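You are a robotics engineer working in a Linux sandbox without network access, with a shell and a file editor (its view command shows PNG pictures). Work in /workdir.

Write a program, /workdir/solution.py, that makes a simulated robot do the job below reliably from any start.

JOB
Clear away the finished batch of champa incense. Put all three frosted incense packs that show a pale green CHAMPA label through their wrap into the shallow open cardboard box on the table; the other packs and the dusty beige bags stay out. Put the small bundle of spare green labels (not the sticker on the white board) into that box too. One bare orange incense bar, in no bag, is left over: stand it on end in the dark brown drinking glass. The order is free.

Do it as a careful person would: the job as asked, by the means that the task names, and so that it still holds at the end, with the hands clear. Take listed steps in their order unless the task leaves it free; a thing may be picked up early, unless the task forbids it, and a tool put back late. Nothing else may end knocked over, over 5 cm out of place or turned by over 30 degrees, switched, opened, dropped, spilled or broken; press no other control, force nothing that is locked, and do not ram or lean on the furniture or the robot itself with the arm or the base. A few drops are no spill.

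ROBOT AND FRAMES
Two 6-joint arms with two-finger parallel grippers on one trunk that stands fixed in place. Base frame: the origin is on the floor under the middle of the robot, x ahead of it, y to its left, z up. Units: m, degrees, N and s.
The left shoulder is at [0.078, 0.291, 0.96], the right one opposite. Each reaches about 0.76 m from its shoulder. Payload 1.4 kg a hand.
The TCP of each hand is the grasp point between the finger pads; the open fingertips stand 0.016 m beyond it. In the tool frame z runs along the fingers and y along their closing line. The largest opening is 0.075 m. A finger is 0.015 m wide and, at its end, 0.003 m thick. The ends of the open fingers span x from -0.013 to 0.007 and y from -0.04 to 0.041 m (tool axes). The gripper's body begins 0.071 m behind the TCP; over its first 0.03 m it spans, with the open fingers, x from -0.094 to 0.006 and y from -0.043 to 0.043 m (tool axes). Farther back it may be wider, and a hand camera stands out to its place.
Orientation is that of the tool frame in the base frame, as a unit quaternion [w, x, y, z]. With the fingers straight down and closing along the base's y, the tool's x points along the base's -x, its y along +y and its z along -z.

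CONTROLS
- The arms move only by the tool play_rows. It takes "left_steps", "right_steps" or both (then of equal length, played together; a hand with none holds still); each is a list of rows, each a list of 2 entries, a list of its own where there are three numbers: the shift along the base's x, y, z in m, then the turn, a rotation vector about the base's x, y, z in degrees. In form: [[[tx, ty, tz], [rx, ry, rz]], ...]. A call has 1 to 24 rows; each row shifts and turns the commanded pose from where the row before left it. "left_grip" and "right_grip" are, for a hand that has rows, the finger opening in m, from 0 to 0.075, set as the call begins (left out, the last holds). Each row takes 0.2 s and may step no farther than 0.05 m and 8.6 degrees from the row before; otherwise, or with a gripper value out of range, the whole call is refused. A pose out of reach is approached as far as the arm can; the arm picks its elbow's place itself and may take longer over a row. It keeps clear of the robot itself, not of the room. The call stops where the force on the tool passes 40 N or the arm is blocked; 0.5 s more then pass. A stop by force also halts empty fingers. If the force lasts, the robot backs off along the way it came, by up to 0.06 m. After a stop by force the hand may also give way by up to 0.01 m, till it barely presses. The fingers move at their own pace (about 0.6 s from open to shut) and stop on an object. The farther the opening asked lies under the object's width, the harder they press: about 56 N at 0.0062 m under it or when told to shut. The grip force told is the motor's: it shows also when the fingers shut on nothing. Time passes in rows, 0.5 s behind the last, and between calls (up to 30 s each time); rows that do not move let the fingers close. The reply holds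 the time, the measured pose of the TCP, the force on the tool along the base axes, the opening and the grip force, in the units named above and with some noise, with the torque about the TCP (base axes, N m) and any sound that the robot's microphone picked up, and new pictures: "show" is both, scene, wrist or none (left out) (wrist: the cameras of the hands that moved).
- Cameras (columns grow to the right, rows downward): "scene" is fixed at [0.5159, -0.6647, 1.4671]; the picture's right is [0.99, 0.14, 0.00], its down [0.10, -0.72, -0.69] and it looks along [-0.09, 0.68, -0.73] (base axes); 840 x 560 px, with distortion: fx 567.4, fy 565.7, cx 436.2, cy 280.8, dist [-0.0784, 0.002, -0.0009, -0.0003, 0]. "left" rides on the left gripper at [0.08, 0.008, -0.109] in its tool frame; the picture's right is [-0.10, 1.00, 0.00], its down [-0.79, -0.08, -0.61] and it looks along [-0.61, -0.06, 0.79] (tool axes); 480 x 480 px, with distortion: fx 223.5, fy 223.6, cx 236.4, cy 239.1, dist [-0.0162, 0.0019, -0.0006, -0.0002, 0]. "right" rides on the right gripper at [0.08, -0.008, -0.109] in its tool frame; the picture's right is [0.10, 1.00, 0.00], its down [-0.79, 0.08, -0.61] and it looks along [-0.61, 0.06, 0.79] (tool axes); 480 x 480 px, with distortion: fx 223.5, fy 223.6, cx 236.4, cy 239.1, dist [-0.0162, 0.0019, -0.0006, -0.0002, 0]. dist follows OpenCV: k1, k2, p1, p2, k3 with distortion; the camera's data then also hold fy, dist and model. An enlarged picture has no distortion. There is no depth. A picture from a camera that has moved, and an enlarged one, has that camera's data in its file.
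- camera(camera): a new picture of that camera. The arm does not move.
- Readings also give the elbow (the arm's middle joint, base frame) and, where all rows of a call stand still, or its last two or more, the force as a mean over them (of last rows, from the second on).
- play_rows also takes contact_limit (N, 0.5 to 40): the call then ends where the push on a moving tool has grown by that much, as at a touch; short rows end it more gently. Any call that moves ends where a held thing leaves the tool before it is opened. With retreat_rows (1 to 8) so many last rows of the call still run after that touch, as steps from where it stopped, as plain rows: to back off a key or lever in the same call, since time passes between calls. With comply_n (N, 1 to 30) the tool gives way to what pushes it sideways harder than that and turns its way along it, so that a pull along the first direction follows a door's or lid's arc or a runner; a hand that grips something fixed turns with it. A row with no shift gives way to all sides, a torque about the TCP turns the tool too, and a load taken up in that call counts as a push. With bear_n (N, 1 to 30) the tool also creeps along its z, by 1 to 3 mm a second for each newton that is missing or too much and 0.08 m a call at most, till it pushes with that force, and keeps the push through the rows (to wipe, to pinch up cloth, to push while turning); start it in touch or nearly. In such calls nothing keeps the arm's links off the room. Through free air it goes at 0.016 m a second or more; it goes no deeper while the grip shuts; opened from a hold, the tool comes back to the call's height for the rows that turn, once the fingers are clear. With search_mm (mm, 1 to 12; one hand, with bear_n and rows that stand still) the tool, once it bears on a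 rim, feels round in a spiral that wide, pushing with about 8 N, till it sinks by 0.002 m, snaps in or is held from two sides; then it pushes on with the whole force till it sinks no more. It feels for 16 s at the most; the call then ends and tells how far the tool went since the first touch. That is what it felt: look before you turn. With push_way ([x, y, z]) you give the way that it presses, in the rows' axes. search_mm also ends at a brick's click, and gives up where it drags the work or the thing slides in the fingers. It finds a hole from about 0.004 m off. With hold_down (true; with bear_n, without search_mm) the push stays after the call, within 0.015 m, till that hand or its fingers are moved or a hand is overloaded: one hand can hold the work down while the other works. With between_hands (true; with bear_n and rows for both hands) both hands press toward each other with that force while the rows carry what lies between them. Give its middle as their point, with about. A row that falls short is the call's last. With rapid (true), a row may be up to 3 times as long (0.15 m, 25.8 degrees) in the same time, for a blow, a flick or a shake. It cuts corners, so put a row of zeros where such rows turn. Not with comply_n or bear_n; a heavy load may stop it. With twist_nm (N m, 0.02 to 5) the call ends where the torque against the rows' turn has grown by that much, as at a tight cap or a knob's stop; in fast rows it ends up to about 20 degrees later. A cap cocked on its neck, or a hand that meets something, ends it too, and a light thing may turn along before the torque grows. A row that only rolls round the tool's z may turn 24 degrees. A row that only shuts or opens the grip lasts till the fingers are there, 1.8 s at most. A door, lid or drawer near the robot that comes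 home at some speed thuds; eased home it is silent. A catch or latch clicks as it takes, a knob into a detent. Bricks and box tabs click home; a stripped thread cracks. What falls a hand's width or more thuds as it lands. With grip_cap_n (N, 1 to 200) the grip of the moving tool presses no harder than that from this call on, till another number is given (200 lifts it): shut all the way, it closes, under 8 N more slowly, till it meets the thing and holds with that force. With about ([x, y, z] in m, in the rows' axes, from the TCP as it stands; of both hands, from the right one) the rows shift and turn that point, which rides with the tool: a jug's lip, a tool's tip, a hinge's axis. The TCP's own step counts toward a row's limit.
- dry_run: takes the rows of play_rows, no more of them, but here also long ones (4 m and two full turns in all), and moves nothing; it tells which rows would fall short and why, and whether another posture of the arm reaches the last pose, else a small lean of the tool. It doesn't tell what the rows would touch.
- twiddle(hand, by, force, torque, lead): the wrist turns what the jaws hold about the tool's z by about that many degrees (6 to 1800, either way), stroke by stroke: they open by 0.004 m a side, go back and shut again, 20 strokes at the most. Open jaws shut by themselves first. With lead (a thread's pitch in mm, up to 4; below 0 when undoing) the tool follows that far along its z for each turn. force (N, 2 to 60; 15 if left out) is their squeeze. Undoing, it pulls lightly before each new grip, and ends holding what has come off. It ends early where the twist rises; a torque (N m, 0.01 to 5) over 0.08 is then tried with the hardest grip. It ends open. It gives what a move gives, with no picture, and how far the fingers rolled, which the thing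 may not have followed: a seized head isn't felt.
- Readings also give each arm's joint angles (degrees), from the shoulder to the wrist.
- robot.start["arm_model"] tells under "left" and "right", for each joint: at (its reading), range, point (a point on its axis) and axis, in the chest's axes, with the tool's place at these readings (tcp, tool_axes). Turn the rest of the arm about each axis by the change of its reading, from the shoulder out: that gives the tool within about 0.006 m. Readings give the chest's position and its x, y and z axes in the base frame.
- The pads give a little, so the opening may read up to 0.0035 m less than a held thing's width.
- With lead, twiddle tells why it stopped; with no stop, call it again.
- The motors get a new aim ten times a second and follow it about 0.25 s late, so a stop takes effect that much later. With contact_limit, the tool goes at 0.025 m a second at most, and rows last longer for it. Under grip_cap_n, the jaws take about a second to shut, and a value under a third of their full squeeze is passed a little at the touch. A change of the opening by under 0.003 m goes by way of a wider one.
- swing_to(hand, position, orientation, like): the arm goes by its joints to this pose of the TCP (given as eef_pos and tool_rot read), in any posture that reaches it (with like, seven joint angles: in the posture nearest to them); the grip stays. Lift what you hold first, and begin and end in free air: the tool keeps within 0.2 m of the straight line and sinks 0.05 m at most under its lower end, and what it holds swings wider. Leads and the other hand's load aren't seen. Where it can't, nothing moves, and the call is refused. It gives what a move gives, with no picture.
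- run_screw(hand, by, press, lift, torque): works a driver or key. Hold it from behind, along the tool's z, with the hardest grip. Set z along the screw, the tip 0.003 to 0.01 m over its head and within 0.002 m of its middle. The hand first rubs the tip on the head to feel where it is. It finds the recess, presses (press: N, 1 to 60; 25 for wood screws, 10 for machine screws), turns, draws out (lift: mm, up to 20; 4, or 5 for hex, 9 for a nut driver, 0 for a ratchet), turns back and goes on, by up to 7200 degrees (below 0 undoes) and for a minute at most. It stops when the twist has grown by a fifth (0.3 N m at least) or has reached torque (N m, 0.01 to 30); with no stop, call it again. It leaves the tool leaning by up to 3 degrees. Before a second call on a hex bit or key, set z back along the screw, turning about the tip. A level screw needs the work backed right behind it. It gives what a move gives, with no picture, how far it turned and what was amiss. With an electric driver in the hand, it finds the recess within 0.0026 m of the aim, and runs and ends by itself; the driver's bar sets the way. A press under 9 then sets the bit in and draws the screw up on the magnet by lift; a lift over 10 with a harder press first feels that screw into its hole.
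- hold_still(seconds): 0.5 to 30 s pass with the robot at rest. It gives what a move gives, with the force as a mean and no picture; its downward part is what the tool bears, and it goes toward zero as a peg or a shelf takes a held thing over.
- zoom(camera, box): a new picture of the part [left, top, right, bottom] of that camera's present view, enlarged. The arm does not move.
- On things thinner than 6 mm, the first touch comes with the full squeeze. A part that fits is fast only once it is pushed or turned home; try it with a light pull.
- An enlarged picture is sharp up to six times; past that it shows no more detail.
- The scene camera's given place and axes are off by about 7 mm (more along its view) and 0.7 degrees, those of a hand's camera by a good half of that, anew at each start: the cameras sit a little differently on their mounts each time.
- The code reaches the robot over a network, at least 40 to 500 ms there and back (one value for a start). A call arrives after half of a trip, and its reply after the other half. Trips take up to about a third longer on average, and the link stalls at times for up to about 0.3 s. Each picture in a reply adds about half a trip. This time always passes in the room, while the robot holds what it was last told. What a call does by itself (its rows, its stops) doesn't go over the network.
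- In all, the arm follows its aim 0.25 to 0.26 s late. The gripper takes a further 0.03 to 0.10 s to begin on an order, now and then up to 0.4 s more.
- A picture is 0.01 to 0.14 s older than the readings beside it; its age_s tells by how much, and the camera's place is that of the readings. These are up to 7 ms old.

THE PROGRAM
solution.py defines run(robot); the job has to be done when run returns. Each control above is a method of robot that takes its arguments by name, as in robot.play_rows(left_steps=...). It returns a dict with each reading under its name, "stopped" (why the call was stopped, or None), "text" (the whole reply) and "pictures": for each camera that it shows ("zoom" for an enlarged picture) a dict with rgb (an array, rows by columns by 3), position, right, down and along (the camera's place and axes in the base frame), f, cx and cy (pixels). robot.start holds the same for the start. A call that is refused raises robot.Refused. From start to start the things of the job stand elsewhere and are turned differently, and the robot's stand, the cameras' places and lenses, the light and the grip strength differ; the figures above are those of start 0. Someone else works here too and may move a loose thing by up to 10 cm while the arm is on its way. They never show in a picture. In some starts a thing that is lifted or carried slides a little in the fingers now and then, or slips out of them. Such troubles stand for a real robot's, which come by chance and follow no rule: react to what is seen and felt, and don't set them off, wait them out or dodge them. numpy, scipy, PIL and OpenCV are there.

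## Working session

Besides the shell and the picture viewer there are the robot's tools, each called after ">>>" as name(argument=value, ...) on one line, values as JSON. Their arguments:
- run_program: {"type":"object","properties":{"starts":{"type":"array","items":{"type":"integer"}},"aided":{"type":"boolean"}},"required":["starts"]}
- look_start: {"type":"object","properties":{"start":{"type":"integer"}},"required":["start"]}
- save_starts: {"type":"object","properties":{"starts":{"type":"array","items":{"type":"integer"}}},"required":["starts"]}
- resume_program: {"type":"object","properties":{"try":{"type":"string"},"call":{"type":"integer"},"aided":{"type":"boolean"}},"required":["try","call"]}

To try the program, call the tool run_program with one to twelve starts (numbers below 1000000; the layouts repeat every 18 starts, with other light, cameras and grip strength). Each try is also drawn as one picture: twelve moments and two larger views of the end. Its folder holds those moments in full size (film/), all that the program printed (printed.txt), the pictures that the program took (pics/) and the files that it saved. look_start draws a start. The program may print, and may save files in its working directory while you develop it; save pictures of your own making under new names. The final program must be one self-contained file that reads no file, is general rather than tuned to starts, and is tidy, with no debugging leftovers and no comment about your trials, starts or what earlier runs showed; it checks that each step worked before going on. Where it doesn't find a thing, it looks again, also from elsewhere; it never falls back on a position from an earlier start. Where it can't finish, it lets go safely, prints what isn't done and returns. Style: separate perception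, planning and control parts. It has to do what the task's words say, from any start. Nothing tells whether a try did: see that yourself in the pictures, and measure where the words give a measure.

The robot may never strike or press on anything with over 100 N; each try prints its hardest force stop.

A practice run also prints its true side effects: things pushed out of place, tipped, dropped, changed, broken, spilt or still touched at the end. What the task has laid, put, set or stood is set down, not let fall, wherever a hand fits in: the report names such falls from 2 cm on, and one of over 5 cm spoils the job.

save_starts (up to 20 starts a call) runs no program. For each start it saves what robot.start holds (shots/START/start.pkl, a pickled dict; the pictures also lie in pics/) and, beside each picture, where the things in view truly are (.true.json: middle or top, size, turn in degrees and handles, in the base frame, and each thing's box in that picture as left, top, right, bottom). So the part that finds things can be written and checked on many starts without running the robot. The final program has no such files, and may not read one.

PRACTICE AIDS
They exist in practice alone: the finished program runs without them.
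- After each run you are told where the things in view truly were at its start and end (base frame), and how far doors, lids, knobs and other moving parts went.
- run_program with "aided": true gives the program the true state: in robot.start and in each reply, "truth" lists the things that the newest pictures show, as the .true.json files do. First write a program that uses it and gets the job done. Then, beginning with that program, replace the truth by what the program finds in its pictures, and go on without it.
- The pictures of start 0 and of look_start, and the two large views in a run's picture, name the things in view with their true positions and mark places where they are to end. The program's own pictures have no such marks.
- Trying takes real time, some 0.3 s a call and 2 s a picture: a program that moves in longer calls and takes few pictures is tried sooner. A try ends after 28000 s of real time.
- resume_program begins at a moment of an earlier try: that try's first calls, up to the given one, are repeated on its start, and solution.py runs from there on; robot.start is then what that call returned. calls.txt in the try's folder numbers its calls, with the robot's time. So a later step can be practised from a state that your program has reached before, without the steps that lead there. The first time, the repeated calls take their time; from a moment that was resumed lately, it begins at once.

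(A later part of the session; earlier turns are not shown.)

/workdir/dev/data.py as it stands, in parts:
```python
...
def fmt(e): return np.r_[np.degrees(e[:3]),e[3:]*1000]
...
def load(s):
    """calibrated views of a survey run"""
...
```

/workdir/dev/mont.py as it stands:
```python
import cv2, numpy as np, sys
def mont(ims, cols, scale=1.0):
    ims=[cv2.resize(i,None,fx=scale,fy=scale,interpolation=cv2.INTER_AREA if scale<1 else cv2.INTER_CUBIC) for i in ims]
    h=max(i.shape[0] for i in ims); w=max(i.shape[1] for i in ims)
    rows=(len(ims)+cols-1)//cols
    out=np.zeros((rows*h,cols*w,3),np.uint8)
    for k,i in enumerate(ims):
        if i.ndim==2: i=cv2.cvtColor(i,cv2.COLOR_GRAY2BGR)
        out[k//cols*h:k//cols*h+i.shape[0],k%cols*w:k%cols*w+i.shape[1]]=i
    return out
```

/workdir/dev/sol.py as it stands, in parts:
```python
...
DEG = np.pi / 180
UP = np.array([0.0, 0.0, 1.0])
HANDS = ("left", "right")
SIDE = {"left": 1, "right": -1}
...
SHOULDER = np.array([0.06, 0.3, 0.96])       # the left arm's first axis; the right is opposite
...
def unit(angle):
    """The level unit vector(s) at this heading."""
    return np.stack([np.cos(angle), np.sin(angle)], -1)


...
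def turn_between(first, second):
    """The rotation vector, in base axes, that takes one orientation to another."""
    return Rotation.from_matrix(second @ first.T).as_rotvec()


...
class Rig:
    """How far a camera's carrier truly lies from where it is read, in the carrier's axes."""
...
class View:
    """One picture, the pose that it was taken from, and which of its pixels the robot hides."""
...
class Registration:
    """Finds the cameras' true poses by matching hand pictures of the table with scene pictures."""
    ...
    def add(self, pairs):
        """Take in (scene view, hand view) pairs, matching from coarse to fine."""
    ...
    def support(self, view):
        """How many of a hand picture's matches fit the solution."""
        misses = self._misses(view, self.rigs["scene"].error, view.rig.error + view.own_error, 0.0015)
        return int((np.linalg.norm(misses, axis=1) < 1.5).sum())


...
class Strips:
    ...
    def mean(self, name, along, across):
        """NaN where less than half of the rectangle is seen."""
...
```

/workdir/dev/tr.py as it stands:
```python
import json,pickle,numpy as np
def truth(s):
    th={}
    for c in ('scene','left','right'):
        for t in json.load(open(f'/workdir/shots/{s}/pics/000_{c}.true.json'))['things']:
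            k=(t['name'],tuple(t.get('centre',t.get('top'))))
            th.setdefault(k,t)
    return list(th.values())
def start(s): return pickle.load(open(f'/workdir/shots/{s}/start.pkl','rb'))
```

```bash
cd /workdir; ls runs; cat dev/truepose.py; tail -n 32 solution.py; cat dev/kin0.py | head -30; for s in runs/005*; do echo $s; grep -c . $s/printed.txt; done; grep -v wall runs/005_start17/printed.txt | cut -c1-230
```

```text
002_start14
003_start14
004_start0
004_start10
004_start6
004_start8
005_start1
005_start14
005_start17
005_start3
005_start5
006_start18
006_start19
006_start20
006_start21
006_start22
006_start23
006_start24
006_start25
006_start26
007_start27
007_start28
007_start29
007_start30
007_start31
007_start32
007_start33
007_start34
007_start35
from vis import *
from scipy.optimize import least_squares
def corners(t):
    if 'corners' in t: return None
    r=rect(t); return np.array([[*p,z] for p in r for z in t['foot_top_z']])
def pert(c,x):
    R=Rot.from_rotvec(x[3:6]).as_matrix(); d=dict(c); d['position']=c['position']+x[:3]
    for k in('right','down','along'): d[k]=R@c[k]
    return d
def fit(c,T):
    h,w=c['rgb'].shape[:2]
    T=[t for t in T if 'box' in t and 'size' in t and t['tilt']==0 and 'tape' not in t['name']]
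    def res(x):
        d=pert(c,x); out=[]
        for t in T:
            uv=project(d,corners(t)); b=np.r_[uv.min(0),uv.max(0)]; B=np.array(t['box'],float)
            ok=(B>0)&(B<np.array([w,h,w,h])-1)
            out+=list(np.nan_to_num((b-B)*ok))
        return np.array(out)
    r=least_squares(res,np.zeros(6),loss='soft_l1',x_scale=0.01)
    return r.x,r.fun
if __name__=='__main__':
  for s in range(18):
    d=start(s)
    for n in('scene','left','right'):
        T=json.load(open(f'/workdir/shots/{s}/pics/000_{n}.true.json'))['things']
        x,f=fit(d['pictures'][n],T); print(s,n,(x[:3]*1000).round(1),np.degrees(x[3:]).round(2),np.abs(f).mean().round(2),np.abs(f).max().round(1),len(f))
    dn=np.cross(u,n)*-1; roll=np.arctan2(np.cross(dn,x)@z,dn@x)
    return np.degrees([-a*sg,np.pi/2-up,up-fo,pit,np.pi/2+yaw*sg,-roll*sg]).round(1),round(d,3)
def thing(rep,name,k=0): return sorted([t for t in rep['truth'] if t['name']==name],key=lambda t:t['centre'][1])[k]
def axis(t):
    a=(t['yaw']+90+90)%180-90; return a,np.array([np.cos(np.radians(a)),np.sin(np.radians(a)),0])
def show(rep,name):
    print('   truth',[(t['centre'],t['yaw'],t['tilt'],t['foot_top_z']) for t in sorted(rep['truth'],key=lambda t:t.get('centre',[0,0])[1]) if t['name']==name][:4])
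def zoomat(x,p,r=0.15):
    sc=x.r.start['pictures']['scene']; u=proj(sc,p); k=sc['f']/np.linalg.norm(sc['position']-p)*r
    return x.zoom('scene',[max(0,u[0]-k),max(0,u[1]-k*2/3),min(840,u[0]+k),min(560,u[1]+k*2/3)])
def both(x,tag,pl,pr,**kw):
    n=int(np.ceil(max(np.linalg.norm(np.array(p)-x.cmd[h][0]) for h,p in(('left',pl),('right',pr)))/0.048))
    a={h+'_steps':[[((np.array(p)-x.cmd[h][0])/n).tolist(),[0,0,0]]]*n+[[[0,0,0],[0,0,0]]] for h,p in(('left',pl),('right',pr))}
    x.rec(tag,x.r.play_rows(**a,**kw))
    for h,p in(('left',pl),('right',pr)): x.cmd[h]=(np.array(p),x.cmd[h][1])
def run(robot):
    import builtins,os
    x=X(robot); pr=builtins.print; builtins.print=lambda *a,**k:None
    T=robot.start['truth']
    pk=sorted([t for t in T if t['name']=='incense pack'],key=lambda t:t['centre'][1])
    c=np.array(pk[1]['centre'])
    both(x,'survey',(c[0]-0.03,c[1],0.92),(0.33,-0.2,0.96),show='wrist')
    both(x,'park',(0.2,0.44,1.02),(0.2,-0.44,1.02),show='scene')
    x.log[-1][1]['note']='park'
    T=T+x.last['truth']
    def at(n,d):
        for t in T:
            if t['name']==n: return np.array(t['centre'])
        return np.array(d)
    for n,p,r in (('packs',c,0.2),('bar',at('incense bar',(0.4,0.05,0.75)),0.16),('bundle',at('bundle of champa labels',(0.6,0.1,0.75)),0.14),('glass',at('dark brown glass tumbler',(0.63,-0.05,0.81)),0.16),('box',at('open order box',(0.4,-0.2,0.78)),0.28)):
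        zoomat(x,p,r); x.log[-1]=(n,x.log[-1][1])
    x.save(); builtins.print=pr; print(os.cpu_count(),os.uname().nodename)
from vis import *
def quat_R(q): return Rot.from_quat([q[1],q[2],q[3],q[0]]).as_matrix()
def fk(m,q,chest):
    R=np.eye(3); t=np.zeros(3)
    for a,p,d in zip(m['axis'],m['point'],np.array(q)-m['at']):
        if np.linalg.norm(a)<.5: continue
        Ri=Rot.from_rotvec(np.array(a)/np.linalg.norm(a)*np.radians(d)).as_matrix(); p=np.array(p)
        t=t+R@(p-Ri@p); R=R@Ri
    return R@m['tcp']+t+chest, R@np.array(m['tool_axes']).T
if __name__=='__main__':
    L=pickle.load(open('../runs/004_start8/log.pkl','rb')); s=L[0][1]
    for tag,r in L:
        if 'left_eef_pos' in r:
          for h in('left','right'):
            p,R=fk(s['arm_model'][h],r[h+'_joint angles'],np.array(s['chest position']))
            print(h,((p-r[h+'_eef_pos'])*1000).round(1),Rot.from_matrix(R@quat_R(r[h+'_tool_rot']).T).as_rotvec(degrees=True).round(1),end=' ')
          print([k for k in r if 'short' in k or 'left_' not in k and 'right_' not in k][3:])
    print(L[6][1]['text'])
    for h in('left','right'):
      m=s['arm_model'][h]
      q=np.array([0,0,0,90,0,90,0.])
      R=np.eye(3); t=np.zeros(3)
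      for a,p,d in zip(m['axis'],m['point'],q-m['at']):
        if np.linalg.norm(a)<.5: continue
        print(h,(R@p+t).round(4),(R@a).round(3))
        Ri=Rot.from_rotvec(np.array(a)/np.linalg.norm(a)*np.radians(d)).as_matrix(); p=np.array(p)
        t=t+R@(p-Ri@p); R=R@Ri
      print(fk(m,q,0))
runs/005_start1
27
runs/005_start14
31
runs/005_start17
38
runs/005_start3
32
runs/005_start5
21
go left t 1.5 cmd [0.3 0.3 1. ] err [ 1.7 -0.8 -1.2] rot [ 0.2  0.5 -0. ] F [2.9, -1.3, 3.9] w 0.0751 0.0 q [0.0, 3.3, 0.0, 97.0, 80.0, 89.8, 0.0] None
   ik (array([33.4, 60.7, 34.7, 84.7, 90. , 53.4]), np.float64(0.508))
go right t 3.5 cmd [ 0.4361 -0.0102  0.886 ] err [ 1.8 -2.6  1.7] rot [ 0.1 -0.4  0.2] F [-9.9, -7.7, -1.6] w 0.0401 0.1 q [33.0, 60.0, 0.0, 35.5, 84.2, 90.1, 52.8] None
   ik (array([33.4, 61.6, 53.4, 65. , 90. , 53.4]), np.float64(0.486))
go right t 4.8 cmd [ 0.4361 -0.0102  0.796 ] err [4.2 1.3 8.4] rot [ 0.4 -0.9  0.2] F [0.3, -1.0, 1.3] w 0.0401 0.0 q [33.3, 61.3, 0.0, 52.0, 65.8, 90.1, 53.0] None
   ik (array([33.4, 63.8, 55.7, 60.5, 90. , 53.4]), np.float64(0.482))
go right t 5.9 cmd [ 0.4361 -0.0102  0.768 ] err [1.8 0.3 5.7] rot [ 0.1 -0.4  0.2] F [-2.0, -2.6, 2.2] w 0.0401 0.0 q [33.3, 63.3, 0.0, 55.2, 61.1, 90.1, 53.1] None
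   ik (array([33.4, 63.8, 55.7, 60.5, 90. , 53.4]), np.float64(0.482))
go right t 7.3 cmd [ 0.4361 -0.0102  0.768 ] err [1.7 0.5 5.3] rot [ 0.  -0.5  0.2] F [0.8, 0.0, 1.8] w 0.0136 52.9 q [33.4, 63.3, 0.0, 55.3, 61.0, 90.2, 53.1] None
   ik None
go right t 8.8 cmd [ 0.4361 -0.0102  0.916 ] err [  7.2   2.7 -13.7] rot [ 1.4 -2.6  0.2] F [4.7, 2.2, 0.6] w 0.0136 53.2 q [33.2, 60.0, 0.0, 32.0, 85.2, 90.2, 53.0] None
   truth [([0.378, 0.01, 0.88], -109.0, 2, [0.873, 0.888])]
   ik (array([ 17.6,  21.4, 107.7, -39.1,  92.6,   0. ]), np.float64(0.352))
go right t 12.7 cmd [ 0.6194 -0.1308  1.054 ] err [-2.2  2.9 -8.2] rot [0.4 0.1 0.4] F [1.5, 0.9, 2.0] w 0.0136 52.9 q [17.8, 22.0, 0.0, 108.9, -40.9, 92.5, 0.4] None
   truth [([0.632, -0.124, 0.964], -74.0, 87, [0.879, 1.049])]
   ik (array([ 17.6,  41.8, 115.9, -67.7,  92.6,   0. ]), np.float64(0.324))
go right t 15.1 cmd [ 0.6194 -0.1308  0.909 ] err [ 3.1  2.1 28.5] rot [ 2.3 -5.6  0.4] F [-5.6, -0.7, 9.6] w 0.0136 53.3 q [17.5, 41.3, 0.0, 115.9, -73.1, 92.3, 0.5] None
   truth [([0.644, -0.122, 0.86], -75.0, 92, [0.775, 0.945])]
   ik (array([ 17.6,  41.8, 115.9, -67.7,  92.6,   0. ]), np.float64(0.324))
go right t 16.9 cmd [ 0.6194 -0.1308  0.909 ] err [ 3.1  2.1 28.4] rot [ 2.2 -5.6  0.3] F [-4.7, -0.1, 9.3] w 0.0403 0.1 q [17.6, 41.3, 0.0, 115.9, -73.2, 92.3, 0.4] None
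   truth [([0.645, -0.122, 0.835], -75.0, 91, [0.75, 0.92])]
   ik (array([ 17.9,  22.1, 126.1, -58.2,  92.9,   0. ]), np.float64(0.288))
go right t 18.6 cmd [ 0.5759 -0.1425  0.984 ] err [  1.5   1.3 -10.4] rot [ 0.5 -0.7  0.5] F [5.1, 0.5, -2.9] w 0.0403 0.2 q [17.7, 24.6, 0.0, 126.6, -61.9, 92.3, 0.3] None
   truth [([0.646, -0.122, 0.835], -75.0, 90, [0.75, 0.92])]
   truth [([0.724, -0.134, 0.785], -91.0, 88, [0.735, 0.836])]
```

```bash
cd /workdir/dev; python - <<'E'
import pickle,numpy as np
for s in (8,0):
  L=pickle.load(open(f'../runs/004_start{s}/log.pkl','rb'))
  for tag,r in L:
    print(s,tag,list(r.get('pictures',{})),r.get('left_eef_pos'),r.get('left_joint angles'),r.get('right_joint angles'))
E
```

```text
8 start ['scene', 'right', 'left'] [0.3053, 0.1318, 1.0114] [30.0, 14.5, 0.0, 81.1, 84.7, 89.6, 30.0] [41.2, 11.4, 0.0, 84.6, 83.2, 90.1, 41.2]
8 cam ['scene'] None None None
8 cam ['left'] None None None
8 hold [] [0.3054, 0.1319, 1.0114] [30.0, 14.5, 0.0, 81.1, 84.7, 89.6, 30.0] [41.2, 11.4, 0.0, 84.6, 83.2, 90.1, 41.2]
8 zoom ['zoom'] None None None
8 go ['left'] [0.3977, 0.2001, 1.0007] [16.4, 24.2, 0.0, 69.8, 81.4, 90.2, 1.4] [41.2, 11.4, 0.0, 84.6, 83.2, 90.1, 41.2]
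8 go ['left'] [0.4697, 0.1993, 0.9881] [13.9, 42.8, 0.0, 43.0, 87.9, 90.0, -0.9] [41.2, 11.4, 0.0, 84.6, 83.2, 90.1, 41.2]
8 go ['left'] [0.4687, 0.186, 0.9806] [15.6, 44.5, 0.0, 41.8, 88.3, 90.0, 0.6] [41.2, 11.4, 0.0, 84.6, 83.2, 90.1, 41.2]
8 go ['left'] [0.4688, 0.185, 0.8968] [15.6, 41.8, 0.0, 65.7, 67.4, 90.0, 0.6] [41.2, 11.4, 0.0, 84.6, 83.2, 90.1, 41.2]
8 go ['left'] [0.4599, 0.2327, 0.8242] [9.3, 44.7, 0.0, 78.1, 55.9, 90.0, 2.0] [41.2, 11.4, 0.0, 84.6, 83.2, 90.1, 41.2]
8 go [] [0.4576, 0.2331, 0.9402] [9.3, 42.5, 0.0, 55.4, 82.6, 89.9, 2.1] [41.2, 11.4, 0.0, 84.6, 83.2, 90.1, 41.2]
8 go ['left'] [0.6301, 0.2216, 0.9076] [7.1, 48.3, 0.0, 57.4, 38.2, 85.7, -6.5] [41.2, 11.4, 0.0, 84.6, 83.2, 90.1, 41.2]
8 go [] [0.3407, 0.3626, 0.9984] [-11.1, 12.3, 0.0, 86.6, 80.3, 89.7, -11.0] [41.2, 11.4, 0.0, 84.6, 83.2, 90.1, 41.2]
8 go ['right'] [0.3406, 0.3627, 0.9983] [-11.1, 12.3, 0.0, 86.7, 80.3, 89.7, -11.0] [16.4, 24.1, 0.0, 69.3, 81.2, 90.1, 1.3]
8 go ['right'] [0.3405, 0.3627, 0.9983] [-11.1, 12.3, 0.0, 86.7, 80.3, 89.7, -11.0] [14.0, 43.0, 0.0, 44.2, 80.2, 90.0, -1.1]
8 go ['right'] [0.3405, 0.3627, 0.9983] [-11.1, 12.3, 0.0, 86.7, 80.3, 89.7, -11.0] [15.5, 43.6, 0.0, 42.9, 80.0, 90.0, 0.6]
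8 go ['right'] [0.3404, 0.3628, 0.9983] [-11.1, 12.3, 0.0, 86.7, 80.3, 89.7, -11.0] [36.1, 44.5, 0.0, 54.1, 75.8, 91.5, 20.8]
8 go ['right'] [0.3403, 0.3628, 0.9983] [-11.1, 12.3, 0.0, 86.7, 80.3, 89.7, -11.0] [15.9, 32.8, 0.0, 68.2, 34.4, 87.2, -2.9]
8 go ['scene', 'right'] [0.3402, 0.3628, 0.9983] [-11.1, 12.3, 0.0, 86.7, 80.3, 89.7, -11.0] [15.4, 13.2, 0.0, 103.4, -16.0, 85.6, -1.1]
0 start ['scene', 'right', 'left'] [0.2994, 0.1495, 1.0114] [28.1, 10.7, 0.0, 85.6, 83.2, 90.1, 28.0] [40.5, 10.0, 0.0, 86.7, 82.8, 89.6, 41.1]
0 cam ['scene'] None None None
0 cam ['left'] None None None
0 hold [] [0.2994, 0.1495, 1.0114] [28.0, 10.7, 0.0, 85.6, 83.2, 90.1, 28.0] [40.4, 10.0, 0.0, 86.7, 82.8, 89.6, 41.1]
0 zoom ['zoom'] None None None
0 go ['left'] [0.3969, 0.199, 1.0033] [16.7, 23.5, 0.0, 70.2, 81.1, 90.3, 1.6] [40.4, 10.0, 0.0, 86.7, 82.8, 89.6, 41.1]
0 go ['left'] [0.4821, 0.1946, 0.9799] [14.2, 43.5, 0.0, 43.5, 84.6, 90.3, -0.7] [40.4, 10.0, 0.0, 86.7, 82.8, 89.6, 41.1]
0 go ['left'] [0.4818, 0.1786, 0.9819] [16.1, 43.9, 0.0, 42.3, 84.5, 90.3, 1.2] [40.4, 10.0, 0.0, 86.7, 82.8, 89.6, 41.1]
0 go ['left'] [0.4695, 0.1822, 0.8945] [16.0, 42.3, 0.0, 65.5, 67.3, 90.3, 1.2] [40.4, 10.0, 0.0, 86.7, 82.8, 89.6, 41.1]
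0 go ['left'] [0.4596, 0.2322, 0.8216] [9.4, 45.0, 0.0, 78.3, 55.6, 90.0, 1.9] [40.4, 10.0, 0.0, 86.7, 82.8, 89.6, 41.1]
0 go [] [0.4557, 0.2332, 0.9454] [9.4, 40.9, 0.0, 56.8, 81.9, 90.1, 2.1] [40.4, 10.0, 0.0, 86.7, 82.8, 89.6, 41.1]
0 go ['left'] [0.6254, 0.2236, 0.9031] [6.9, 47.9, 0.0, 58.7, 38.2, 85.4, -6.5] [40.4, 10.0, 0.0, 86.7, 82.8, 89.6, 41.2]
0 go [] [0.3422, 0.3611, 0.9971] [-10.8, 12.6, 0.0, 86.6, 80.1, 89.6, -10.7] [40.4, 10.0, 0.0, 86.7, 82.8, 89.6, 41.2]
0 go ['right'] [0.3422, 0.3612, 0.9971] [-10.8, 12.6, 0.0, 86.6, 80.1, 89.6, -10.7] [17.0, 23.9, 0.0, 69.6, 81.1, 90.4, 2.0]
0 go ['right'] [0.3421, 0.3612, 0.997] [-10.9, 12.6, 0.0, 86.6, 80.1, 89.6, -10.7] [14.4, 41.2, 0.0, 46.3, 78.0, 90.1, -0.7]
0 go ['right'] [0.3421, 0.3612, 0.997] [-10.9, 12.6, 0.0, 86.6, 80.1, 89.6, -10.7] [17.2, 42.5, 0.0, 44.3, 77.6, 90.2, 2.2]
0 go ['right'] [0.342, 0.3613, 0.997] [-10.9, 12.6, 0.0, 86.6, 80.1, 89.6, -10.7] [37.8, 44.7, 0.0, 54.1, 76.4, 91.8, 22.5]
0 go ['right'] [0.3419, 0.3613, 0.997] [-10.9, 12.6, 0.0, 86.6, 80.1, 89.6, -10.7] [17.3, 31.5, 0.0, 69.3, 34.8, 88.2, -1.7]
0 go ['scene', 'right'] [0.3418, 0.3613, 0.997] [-10.9, 12.6, 0.0, 86.7, 80.1, 89.6, -10.7] [16.9, 11.5, 0.0, 105.2, -16.4, 87.1, -0.7]
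```

```bash
cd /workdir/dev; cat > t14.py <<'E'
from data import *
import sys
def fkq(q,sg):
    a,up=-q[0]*sg,np.pi/2-q[1]; fo=up-q[2]; e=np.r_[unit(a),0]; n=np.r_[-e[1],e[0],0]
    d=lambda t:np.cos(t)*e+np.sin(t)*UP
    P=SHOULDER*[1,sg,1]+0.02*e+0.264*d(up)+0.245*d(fo)+0.06*d(fo+np.pi/2); u=d(fo-q[3]); W=P+0.074*u
    yaw=(q[4]-np.pi/2)*sg; z=np.cos(yaw)*u+np.sin(yaw)*n; dn=-np.cross(u,n); r=-q[5]*sg
    x=np.cos(r)*dn+np.sin(r)*np.cross(z,dn)
    return W+0.1662*z+0.044*x,np.c_[x,np.cross(z,x),z]
if __name__=='__main__':
 out={}
 for s in map(int,sys.argv[1:]):
  L=pickle.load(open(f'../runs/004_start{s}/log.pkl','rb')); st=L[0][1]
  rigs={n:Rig() for n in('scene',)+HANDS}; sc=View(st['pictures']['scene'],'scene',rigs['scene'],st)
  V=[(View(r['pictures'][h],h,rigs[h],r),r) for t,r in L if t in('start','go') for h in HANDS if h in r.get('pictures',{})]
  reg=Registration(rigs); reg.add([(sc,v) for v,r in V[:2]]); reg.POSTURE_SPREAD=np.array([2*DEG]*3+[0.008]*3); reg.add([(sc,v) for v,r in V])
  for v,r in V:
    q=np.radians(np.delete(r[v.camera+'_joint angles'],2)); p,R=fkq(q,SIDE[v.camera]); e=v.rig.error+v.own_error
    out.setdefault((s,v.camera),[]).append((q,v.carrier,e,reg.support(v)))
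    print(s,v.camera,reg.support(v),np.degrees(q).round(),'fk %.1f'%(1000*np.linalg.norm(p-v.carrier[0])),fmt(np.r_[v.carrier[1]@e[:3],v.carrier[1]@e[3:]]))
 pickle.dump(out,open(f'../pics/post{sys.argv[1]}.pkl','wb'))
E
python t14.py 8 0 > ../pics/a.txt & python t14.py 10 6 > ../pics/b.txt; wait; cat ../pics/a.txt ../pics/b.txt
```

```text
8 left 168 [30. 15. 81. 85. 90. 30.] fk 0.2 [-0.7 -4.  -2.1  3.3 -1.6 -7.1]
8 right 117 [41. 11. 85. 83. 90. 41.] fk 0.3 [-3.6  3.5 -0.2 10.3 -0.4 -3.9]
8 left 205 [16. 24. 70. 81. 90.  1.] fk 0.1 [ 0.1 -3.9 -2.2  2.  -2.7 -4.7]
8 left 213 [14. 43. 43. 88. 90. -1.] fk 0.2 [ 0.1 -3.7 -2.3  3.  -2.7 -4.9]
8 left 204 [16. 44. 42. 88. 90.  1.] fk 0.6 [-0.1 -3.5 -2.1  3.  -0.9 -5.2]
8 left 130 [16. 42. 66. 67. 90.  1.] fk 0.8 [ 0.2 -3.5 -2.   2.6 -2.  -4. ]
8 left 84 [ 9. 45. 78. 56. 90.  2.] fk 0.3 [ 0.4 -3.4 -2.4  3.6 -2.9 -3.7]
8 left 62 [ 7. 48. 57. 38. 86. -6.] fk 0.3 [ 1.1 -3.3 -1.1 -1.  -6.7  4.8]
8 right 166 [16. 24. 69. 81. 90.  1.] fk 0.5 [-1.1  4.2 -0.1  0.2  7.  -3.1]
8 right 156 [14. 43. 44. 80. 90. -1.] fk 0.2 [ -1.7   6.1  -0.   -8.8   7.2 -14.5]
8 right 183 [16. 44. 43. 80. 90.  1.] fk 0.3 [-1.5  4.2 -0.3 -1.2  6.  -5.5]
8 right 138 [36. 44. 54. 76. 92. 21.] fk 0.3 [-3.2  4.  -0.1  5.5 -3.  -4.1]
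8 right 129 [16. 33. 68. 34. 87. -3.] fk 0.2 [ -1.9   5.5   0.4  -0.3   4.1 -14.9]
8 right 0 [ 15.  13. 103. -16.  86.  -1.] fk 0.2 [-1.7  4.2 -0.9  2.3  2.5 -0.9]
0 left 185 [28. 11. 86. 83. 90. 28.] fk 0.5 [ 2.7  1.1  3.6  3.9  1.  -1.8]
0 right 115 [40. 10. 87. 83. 90. 41.] fk 0.4 [ -5.3   4.    4.8  11.  -10.7 -10.8]
0 left 229 [17. 24. 70. 81. 90.  2.] fk 0.6 [ 1.6  1.8  3.5 -1.7 -1.  -1.7]
0 left 278 [14. 44. 44. 85. 90. -1.] fk 0.4 [ 1.2  1.8  3.5 -3.1 -1.4 -3.1]
0 left 280 [16. 44. 42. 84. 90.  1.] fk 0.5 [ 1.2  1.7  3.7 -2.1  0.9 -2.8]
0 left 143 [16. 42. 66. 67. 90.  1.] fk 0.3 [ 1.5  2.2  3.5 -2.1  1.9 -0.4]
0 left 72 [ 9. 45. 78. 56. 90.  2.] fk 0.4 [ 1.5  2.1  3.4 -2.  -3.5  2.8]
0 left 79 [ 7. 48. 59. 38. 85. -6.] fk 0.4 [ -1.    2.6   3.4  -9.4  -3.3 -10.2]
0 right 213 [17. 24. 70. 81. 90.  2.] fk 0.3 [-3.1  5.7  5.1  3.   0.1 -8.2]
0 right 295 [14. 41. 46. 78. 90. -1.] fk 0.4 [ -4.2   8.1   4.9  -8.8   0.1 -25.1]
0 right 328 [17. 42. 44. 78. 90.  2.] fk 0.2 [ -3.9   5.1   4.5  -0.7  -3.1 -14.9]
0 right 182 [38. 45. 54. 76. 92. 22.] fk 0.5 [ -5.5   4.3   4.9   6.5 -15.2 -10.1]
0 right 211 [17. 32. 69. 35. 88. -2.] fk 0.6 [ -6.1   5.    3.4  -1.1  -0.9 -27.3]
0 right 1 [ 17.  12. 105. -16.  87.  -1.] fk 0.4 [-8.6  4.2 -2.2  7.2 -2.8 -5.6]
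10 left 245 [27.  9. 84. 88. 90. 26.] fk 0.2 [-0.4  0.3  7.1  2.3 -2.5 -5.8]
10 right 222 [42. 13. 83. 84. 90. 42.] fk 0.4 [ -3.7   0.7   2.1  12.4  -0.7 -12.9]
10 left 216 [16. 24. 70. 81. 90.  1.] fk 0.3 [-1.4  0.5  6.9 -0.6 -4.5 -4.6]
10 left 205 [14. 43. 43. 88. 90. -1.] fk 0.2 [-1.5  0.5  6.8 -2.3 -4.2 -5.4]
10 left 206 [16. 44. 42. 88. 90.  1.] fk 0.5 [-1.6  0.5  7.1 -2.1 -1.8 -5.3]
10 left 136 [16. 42. 66. 67. 90.  1.] fk 0.6 [-1.5  0.4  7.2 -2.5 -1.4 -3.3]
10 left 88 [ 9. 45. 78. 56. 90.  2.] fk 0.3 [-1.2  0.5  6.9 -0.2 -4.7 -1.2]
10 left 50 [ 7. 49. 57. 39. 86. -6.] fk 0.3 [-4.1  3.1  5.  -4.6 -3.6 -1.4]
10 right 215 [16. 24. 69. 81. 90.  2.] fk 0.1 [ -2.6   2.    2.1   3.7   7.5 -10.2]
10 right 203 [14. 44. 43. 84. 90. -1.] fk 0.3 [ -2.5   2.    1.9   1.1   8.7 -11. ]
10 right 202 [16. 44. 43. 84. 90.  1.] fk 0.3 [ -2.6   1.8   1.7   2.3   6.4 -10.1]
10 right 135 [36. 44. 56. 75. 92. 21.] fk 0.6 [-3.9  1.5  2.   6.5 -1.  -9.8]
10 right 40 [16. 33. 68. 35. 88. -2.] fk 0.6 [-4.3  3.1  0.3 -0.1 10.2 -9.7]
10 right 0 [ 15.  13. 104. -17.  85.  -1.] fk 0.7 [-3.1  1.4 -1.8  4.2  3.7  0.7]
6 left 194 [30. 15. 81. 84. 90. 30.] fk 0.1 [-2.4 -1.4  1.5  5.  -8.3 -7. ]
6 right 164 [27.  9. 87. 83. 90. 27.] fk 0.2 [-1.  -3.6  4.8  8.9  7.5 -6.8]
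6 left 180 [16. 24. 70. 81. 90.  1.] fk 0.4 [ -2.6  -1.9   1.4   4.7 -11.2  -4.1]
6 left 177 [14. 43. 43. 88. 90. -1.] fk 0.2 [ -2.6  -1.6   1.3   4.5 -10.1  -2.5]
6 left 172 [16. 44. 42. 88. 90.  1.] fk 0.6 [-2.6 -1.5  1.6  4.7 -7.4 -2.6]
6 left 98 [16. 42. 66. 67. 90.  1.] fk 0.1 [-3.3 -2.3  1.3  2.  -5.1 -3.2]
6 left 50 [ 9. 45. 78. 56. 90.  2.] fk 0.3 [-3.  -2.8  0.9  1.2 -7.2  0.4]
6 left 74 [ 7. 48. 57. 38. 86. -6.] fk 0.7 [-2.1 -1.2  0.4 -3.1 -8.8  6.1]
6 right 151 [16. 24. 70. 82. 90.  2.] fk 0.3 [-1.8 -3.4  4.9  5.2  8.7 -5.4]
6 right 130 [14. 43. 43. 88. 90. -1.] fk 0.4 [-2.3 -3.3  4.7  1.8 10.  -4.7]
6 right 124 [16. 44. 42. 88. 90.  1.] fk 0.4 [-2.1 -3.4  4.5  2.6  8.  -4.4]
6 right 122 [36. 44. 56. 75. 92. 21.] fk 0.4 [-0.6 -4.1  4.7  1.9  6.5 -4.2]
6 right 74 [16. 32. 69. 34. 88. -3.] fk 0.5 [-3.7 -3.8  2.1 -3.3  6.6  1.8]
6 right 0 [ 15.  13. 104. -17.  86.  -1.] fk 0.6 [-3.6 -4.2 -0.9  1.   3.9  1.7]
```

```bash
cd /workdir/dev; cat > t15.py <<'E'
from t14 import *
D={**pickle.load(open('../pics/post8.pkl','rb')),**pickle.load(open('../pics/post10.pkl','rb'))}
for (s,h),L in D.items():
    L=[l for l in L if l[3]>100]; sg=SIDE[h]
    def res(x,mode):
        o=[]
        for q,(p,R),e,n in L:
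            p0,R0=fkq(q,sg); p1,R1=fkq(q+x[:6],sg)
            dp={0:p1-p0+R@x[6:]*0.05,1:p1-p0+x[6:],2:x[6:],3:p1-p0+R@x[6:]}[mode]
            o+=[(turn_between(R0,R1)-R@e[:3])/(0.3*DEG),(dp-R@e[3:])/0.002]
        return np.concatenate(o+[x[:6]/(4*DEG),x[6:]/0.03])
    t=[]
    for m in range(4):
        r=least_squares(res,np.zeros(9),args=(m,),loss='soft_l1'); f=r.fun[:-9].reshape(-1,2,3)
        t.append('%.1f° %.1fmm'%(0.3*np.sqrt((f[:,0]**2).sum(1).mean()),2*np.sqrt((f[:,1]**2).sum(1).mean())))
        if m==0: x=r.x
    print(s,h,len(L),*t,np.degrees(x[:6]),sep=' | ')
E
python t15.py
```

```text
8 | left | 5 | 0.3° 2.9mm | 0.3° 1.8mm | 0.3° 1.3mm | 0.3° 2.3mm | [ 0.7 -2.1  3.9 -5.3  1.  -1.5]
8 | right | 6 | 0.8° 6.3mm | 0.8° 5.6mm | 0.8° 9.0mm | 0.8° 5.5mm | [ 0.4  3.5 -3.3  4.8  0.3  0.4]
0 | left | 5 | 0.4° 2.4mm | 0.4° 2.0mm | 0.3° 3.1mm | 0.4° 1.5mm | [ 0.1  1.5 -1.6  2.3  1.3  3.6]
0 | right | 6 | 1.1° 7.5mm | 1.1° 6.7mm | 1.0° 12.0mm | 1.0° 7.4mm | [ 0.6  3.9 -1.9  4.5  1.4 -4.5]
10 | left | 5 | 0.2° 2.3mm | 0.2° 2.1mm | 0.2° 2.4mm | 0.2° 2.3mm | [-0.7 -0.4  1.7 -1.3 -0.9  6.5]
10 | right | 5 | 0.4° 5.6mm | 0.4° 3.0mm | 0.4° 6.2mm | 0.4° 2.8mm | [ 1.4  1.7  0.1  0.9  2.  -0.7]
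6 | left | 4 | 0.3° 2.6mm | 0.3° 1.6mm | 0.3° 2.4mm | 0.4° 1.4mm | [ 0.1 -1.   2.2 -3.5 -1.7  1.7]
6 | right | 5 | 0.2° 4.5mm | 0.2° 3.7mm | 0.2° 3.2mm | 0.2° 3.5mm | [ 2.1 -0.7  1.9 -3.9  2.6 -2.9]
```

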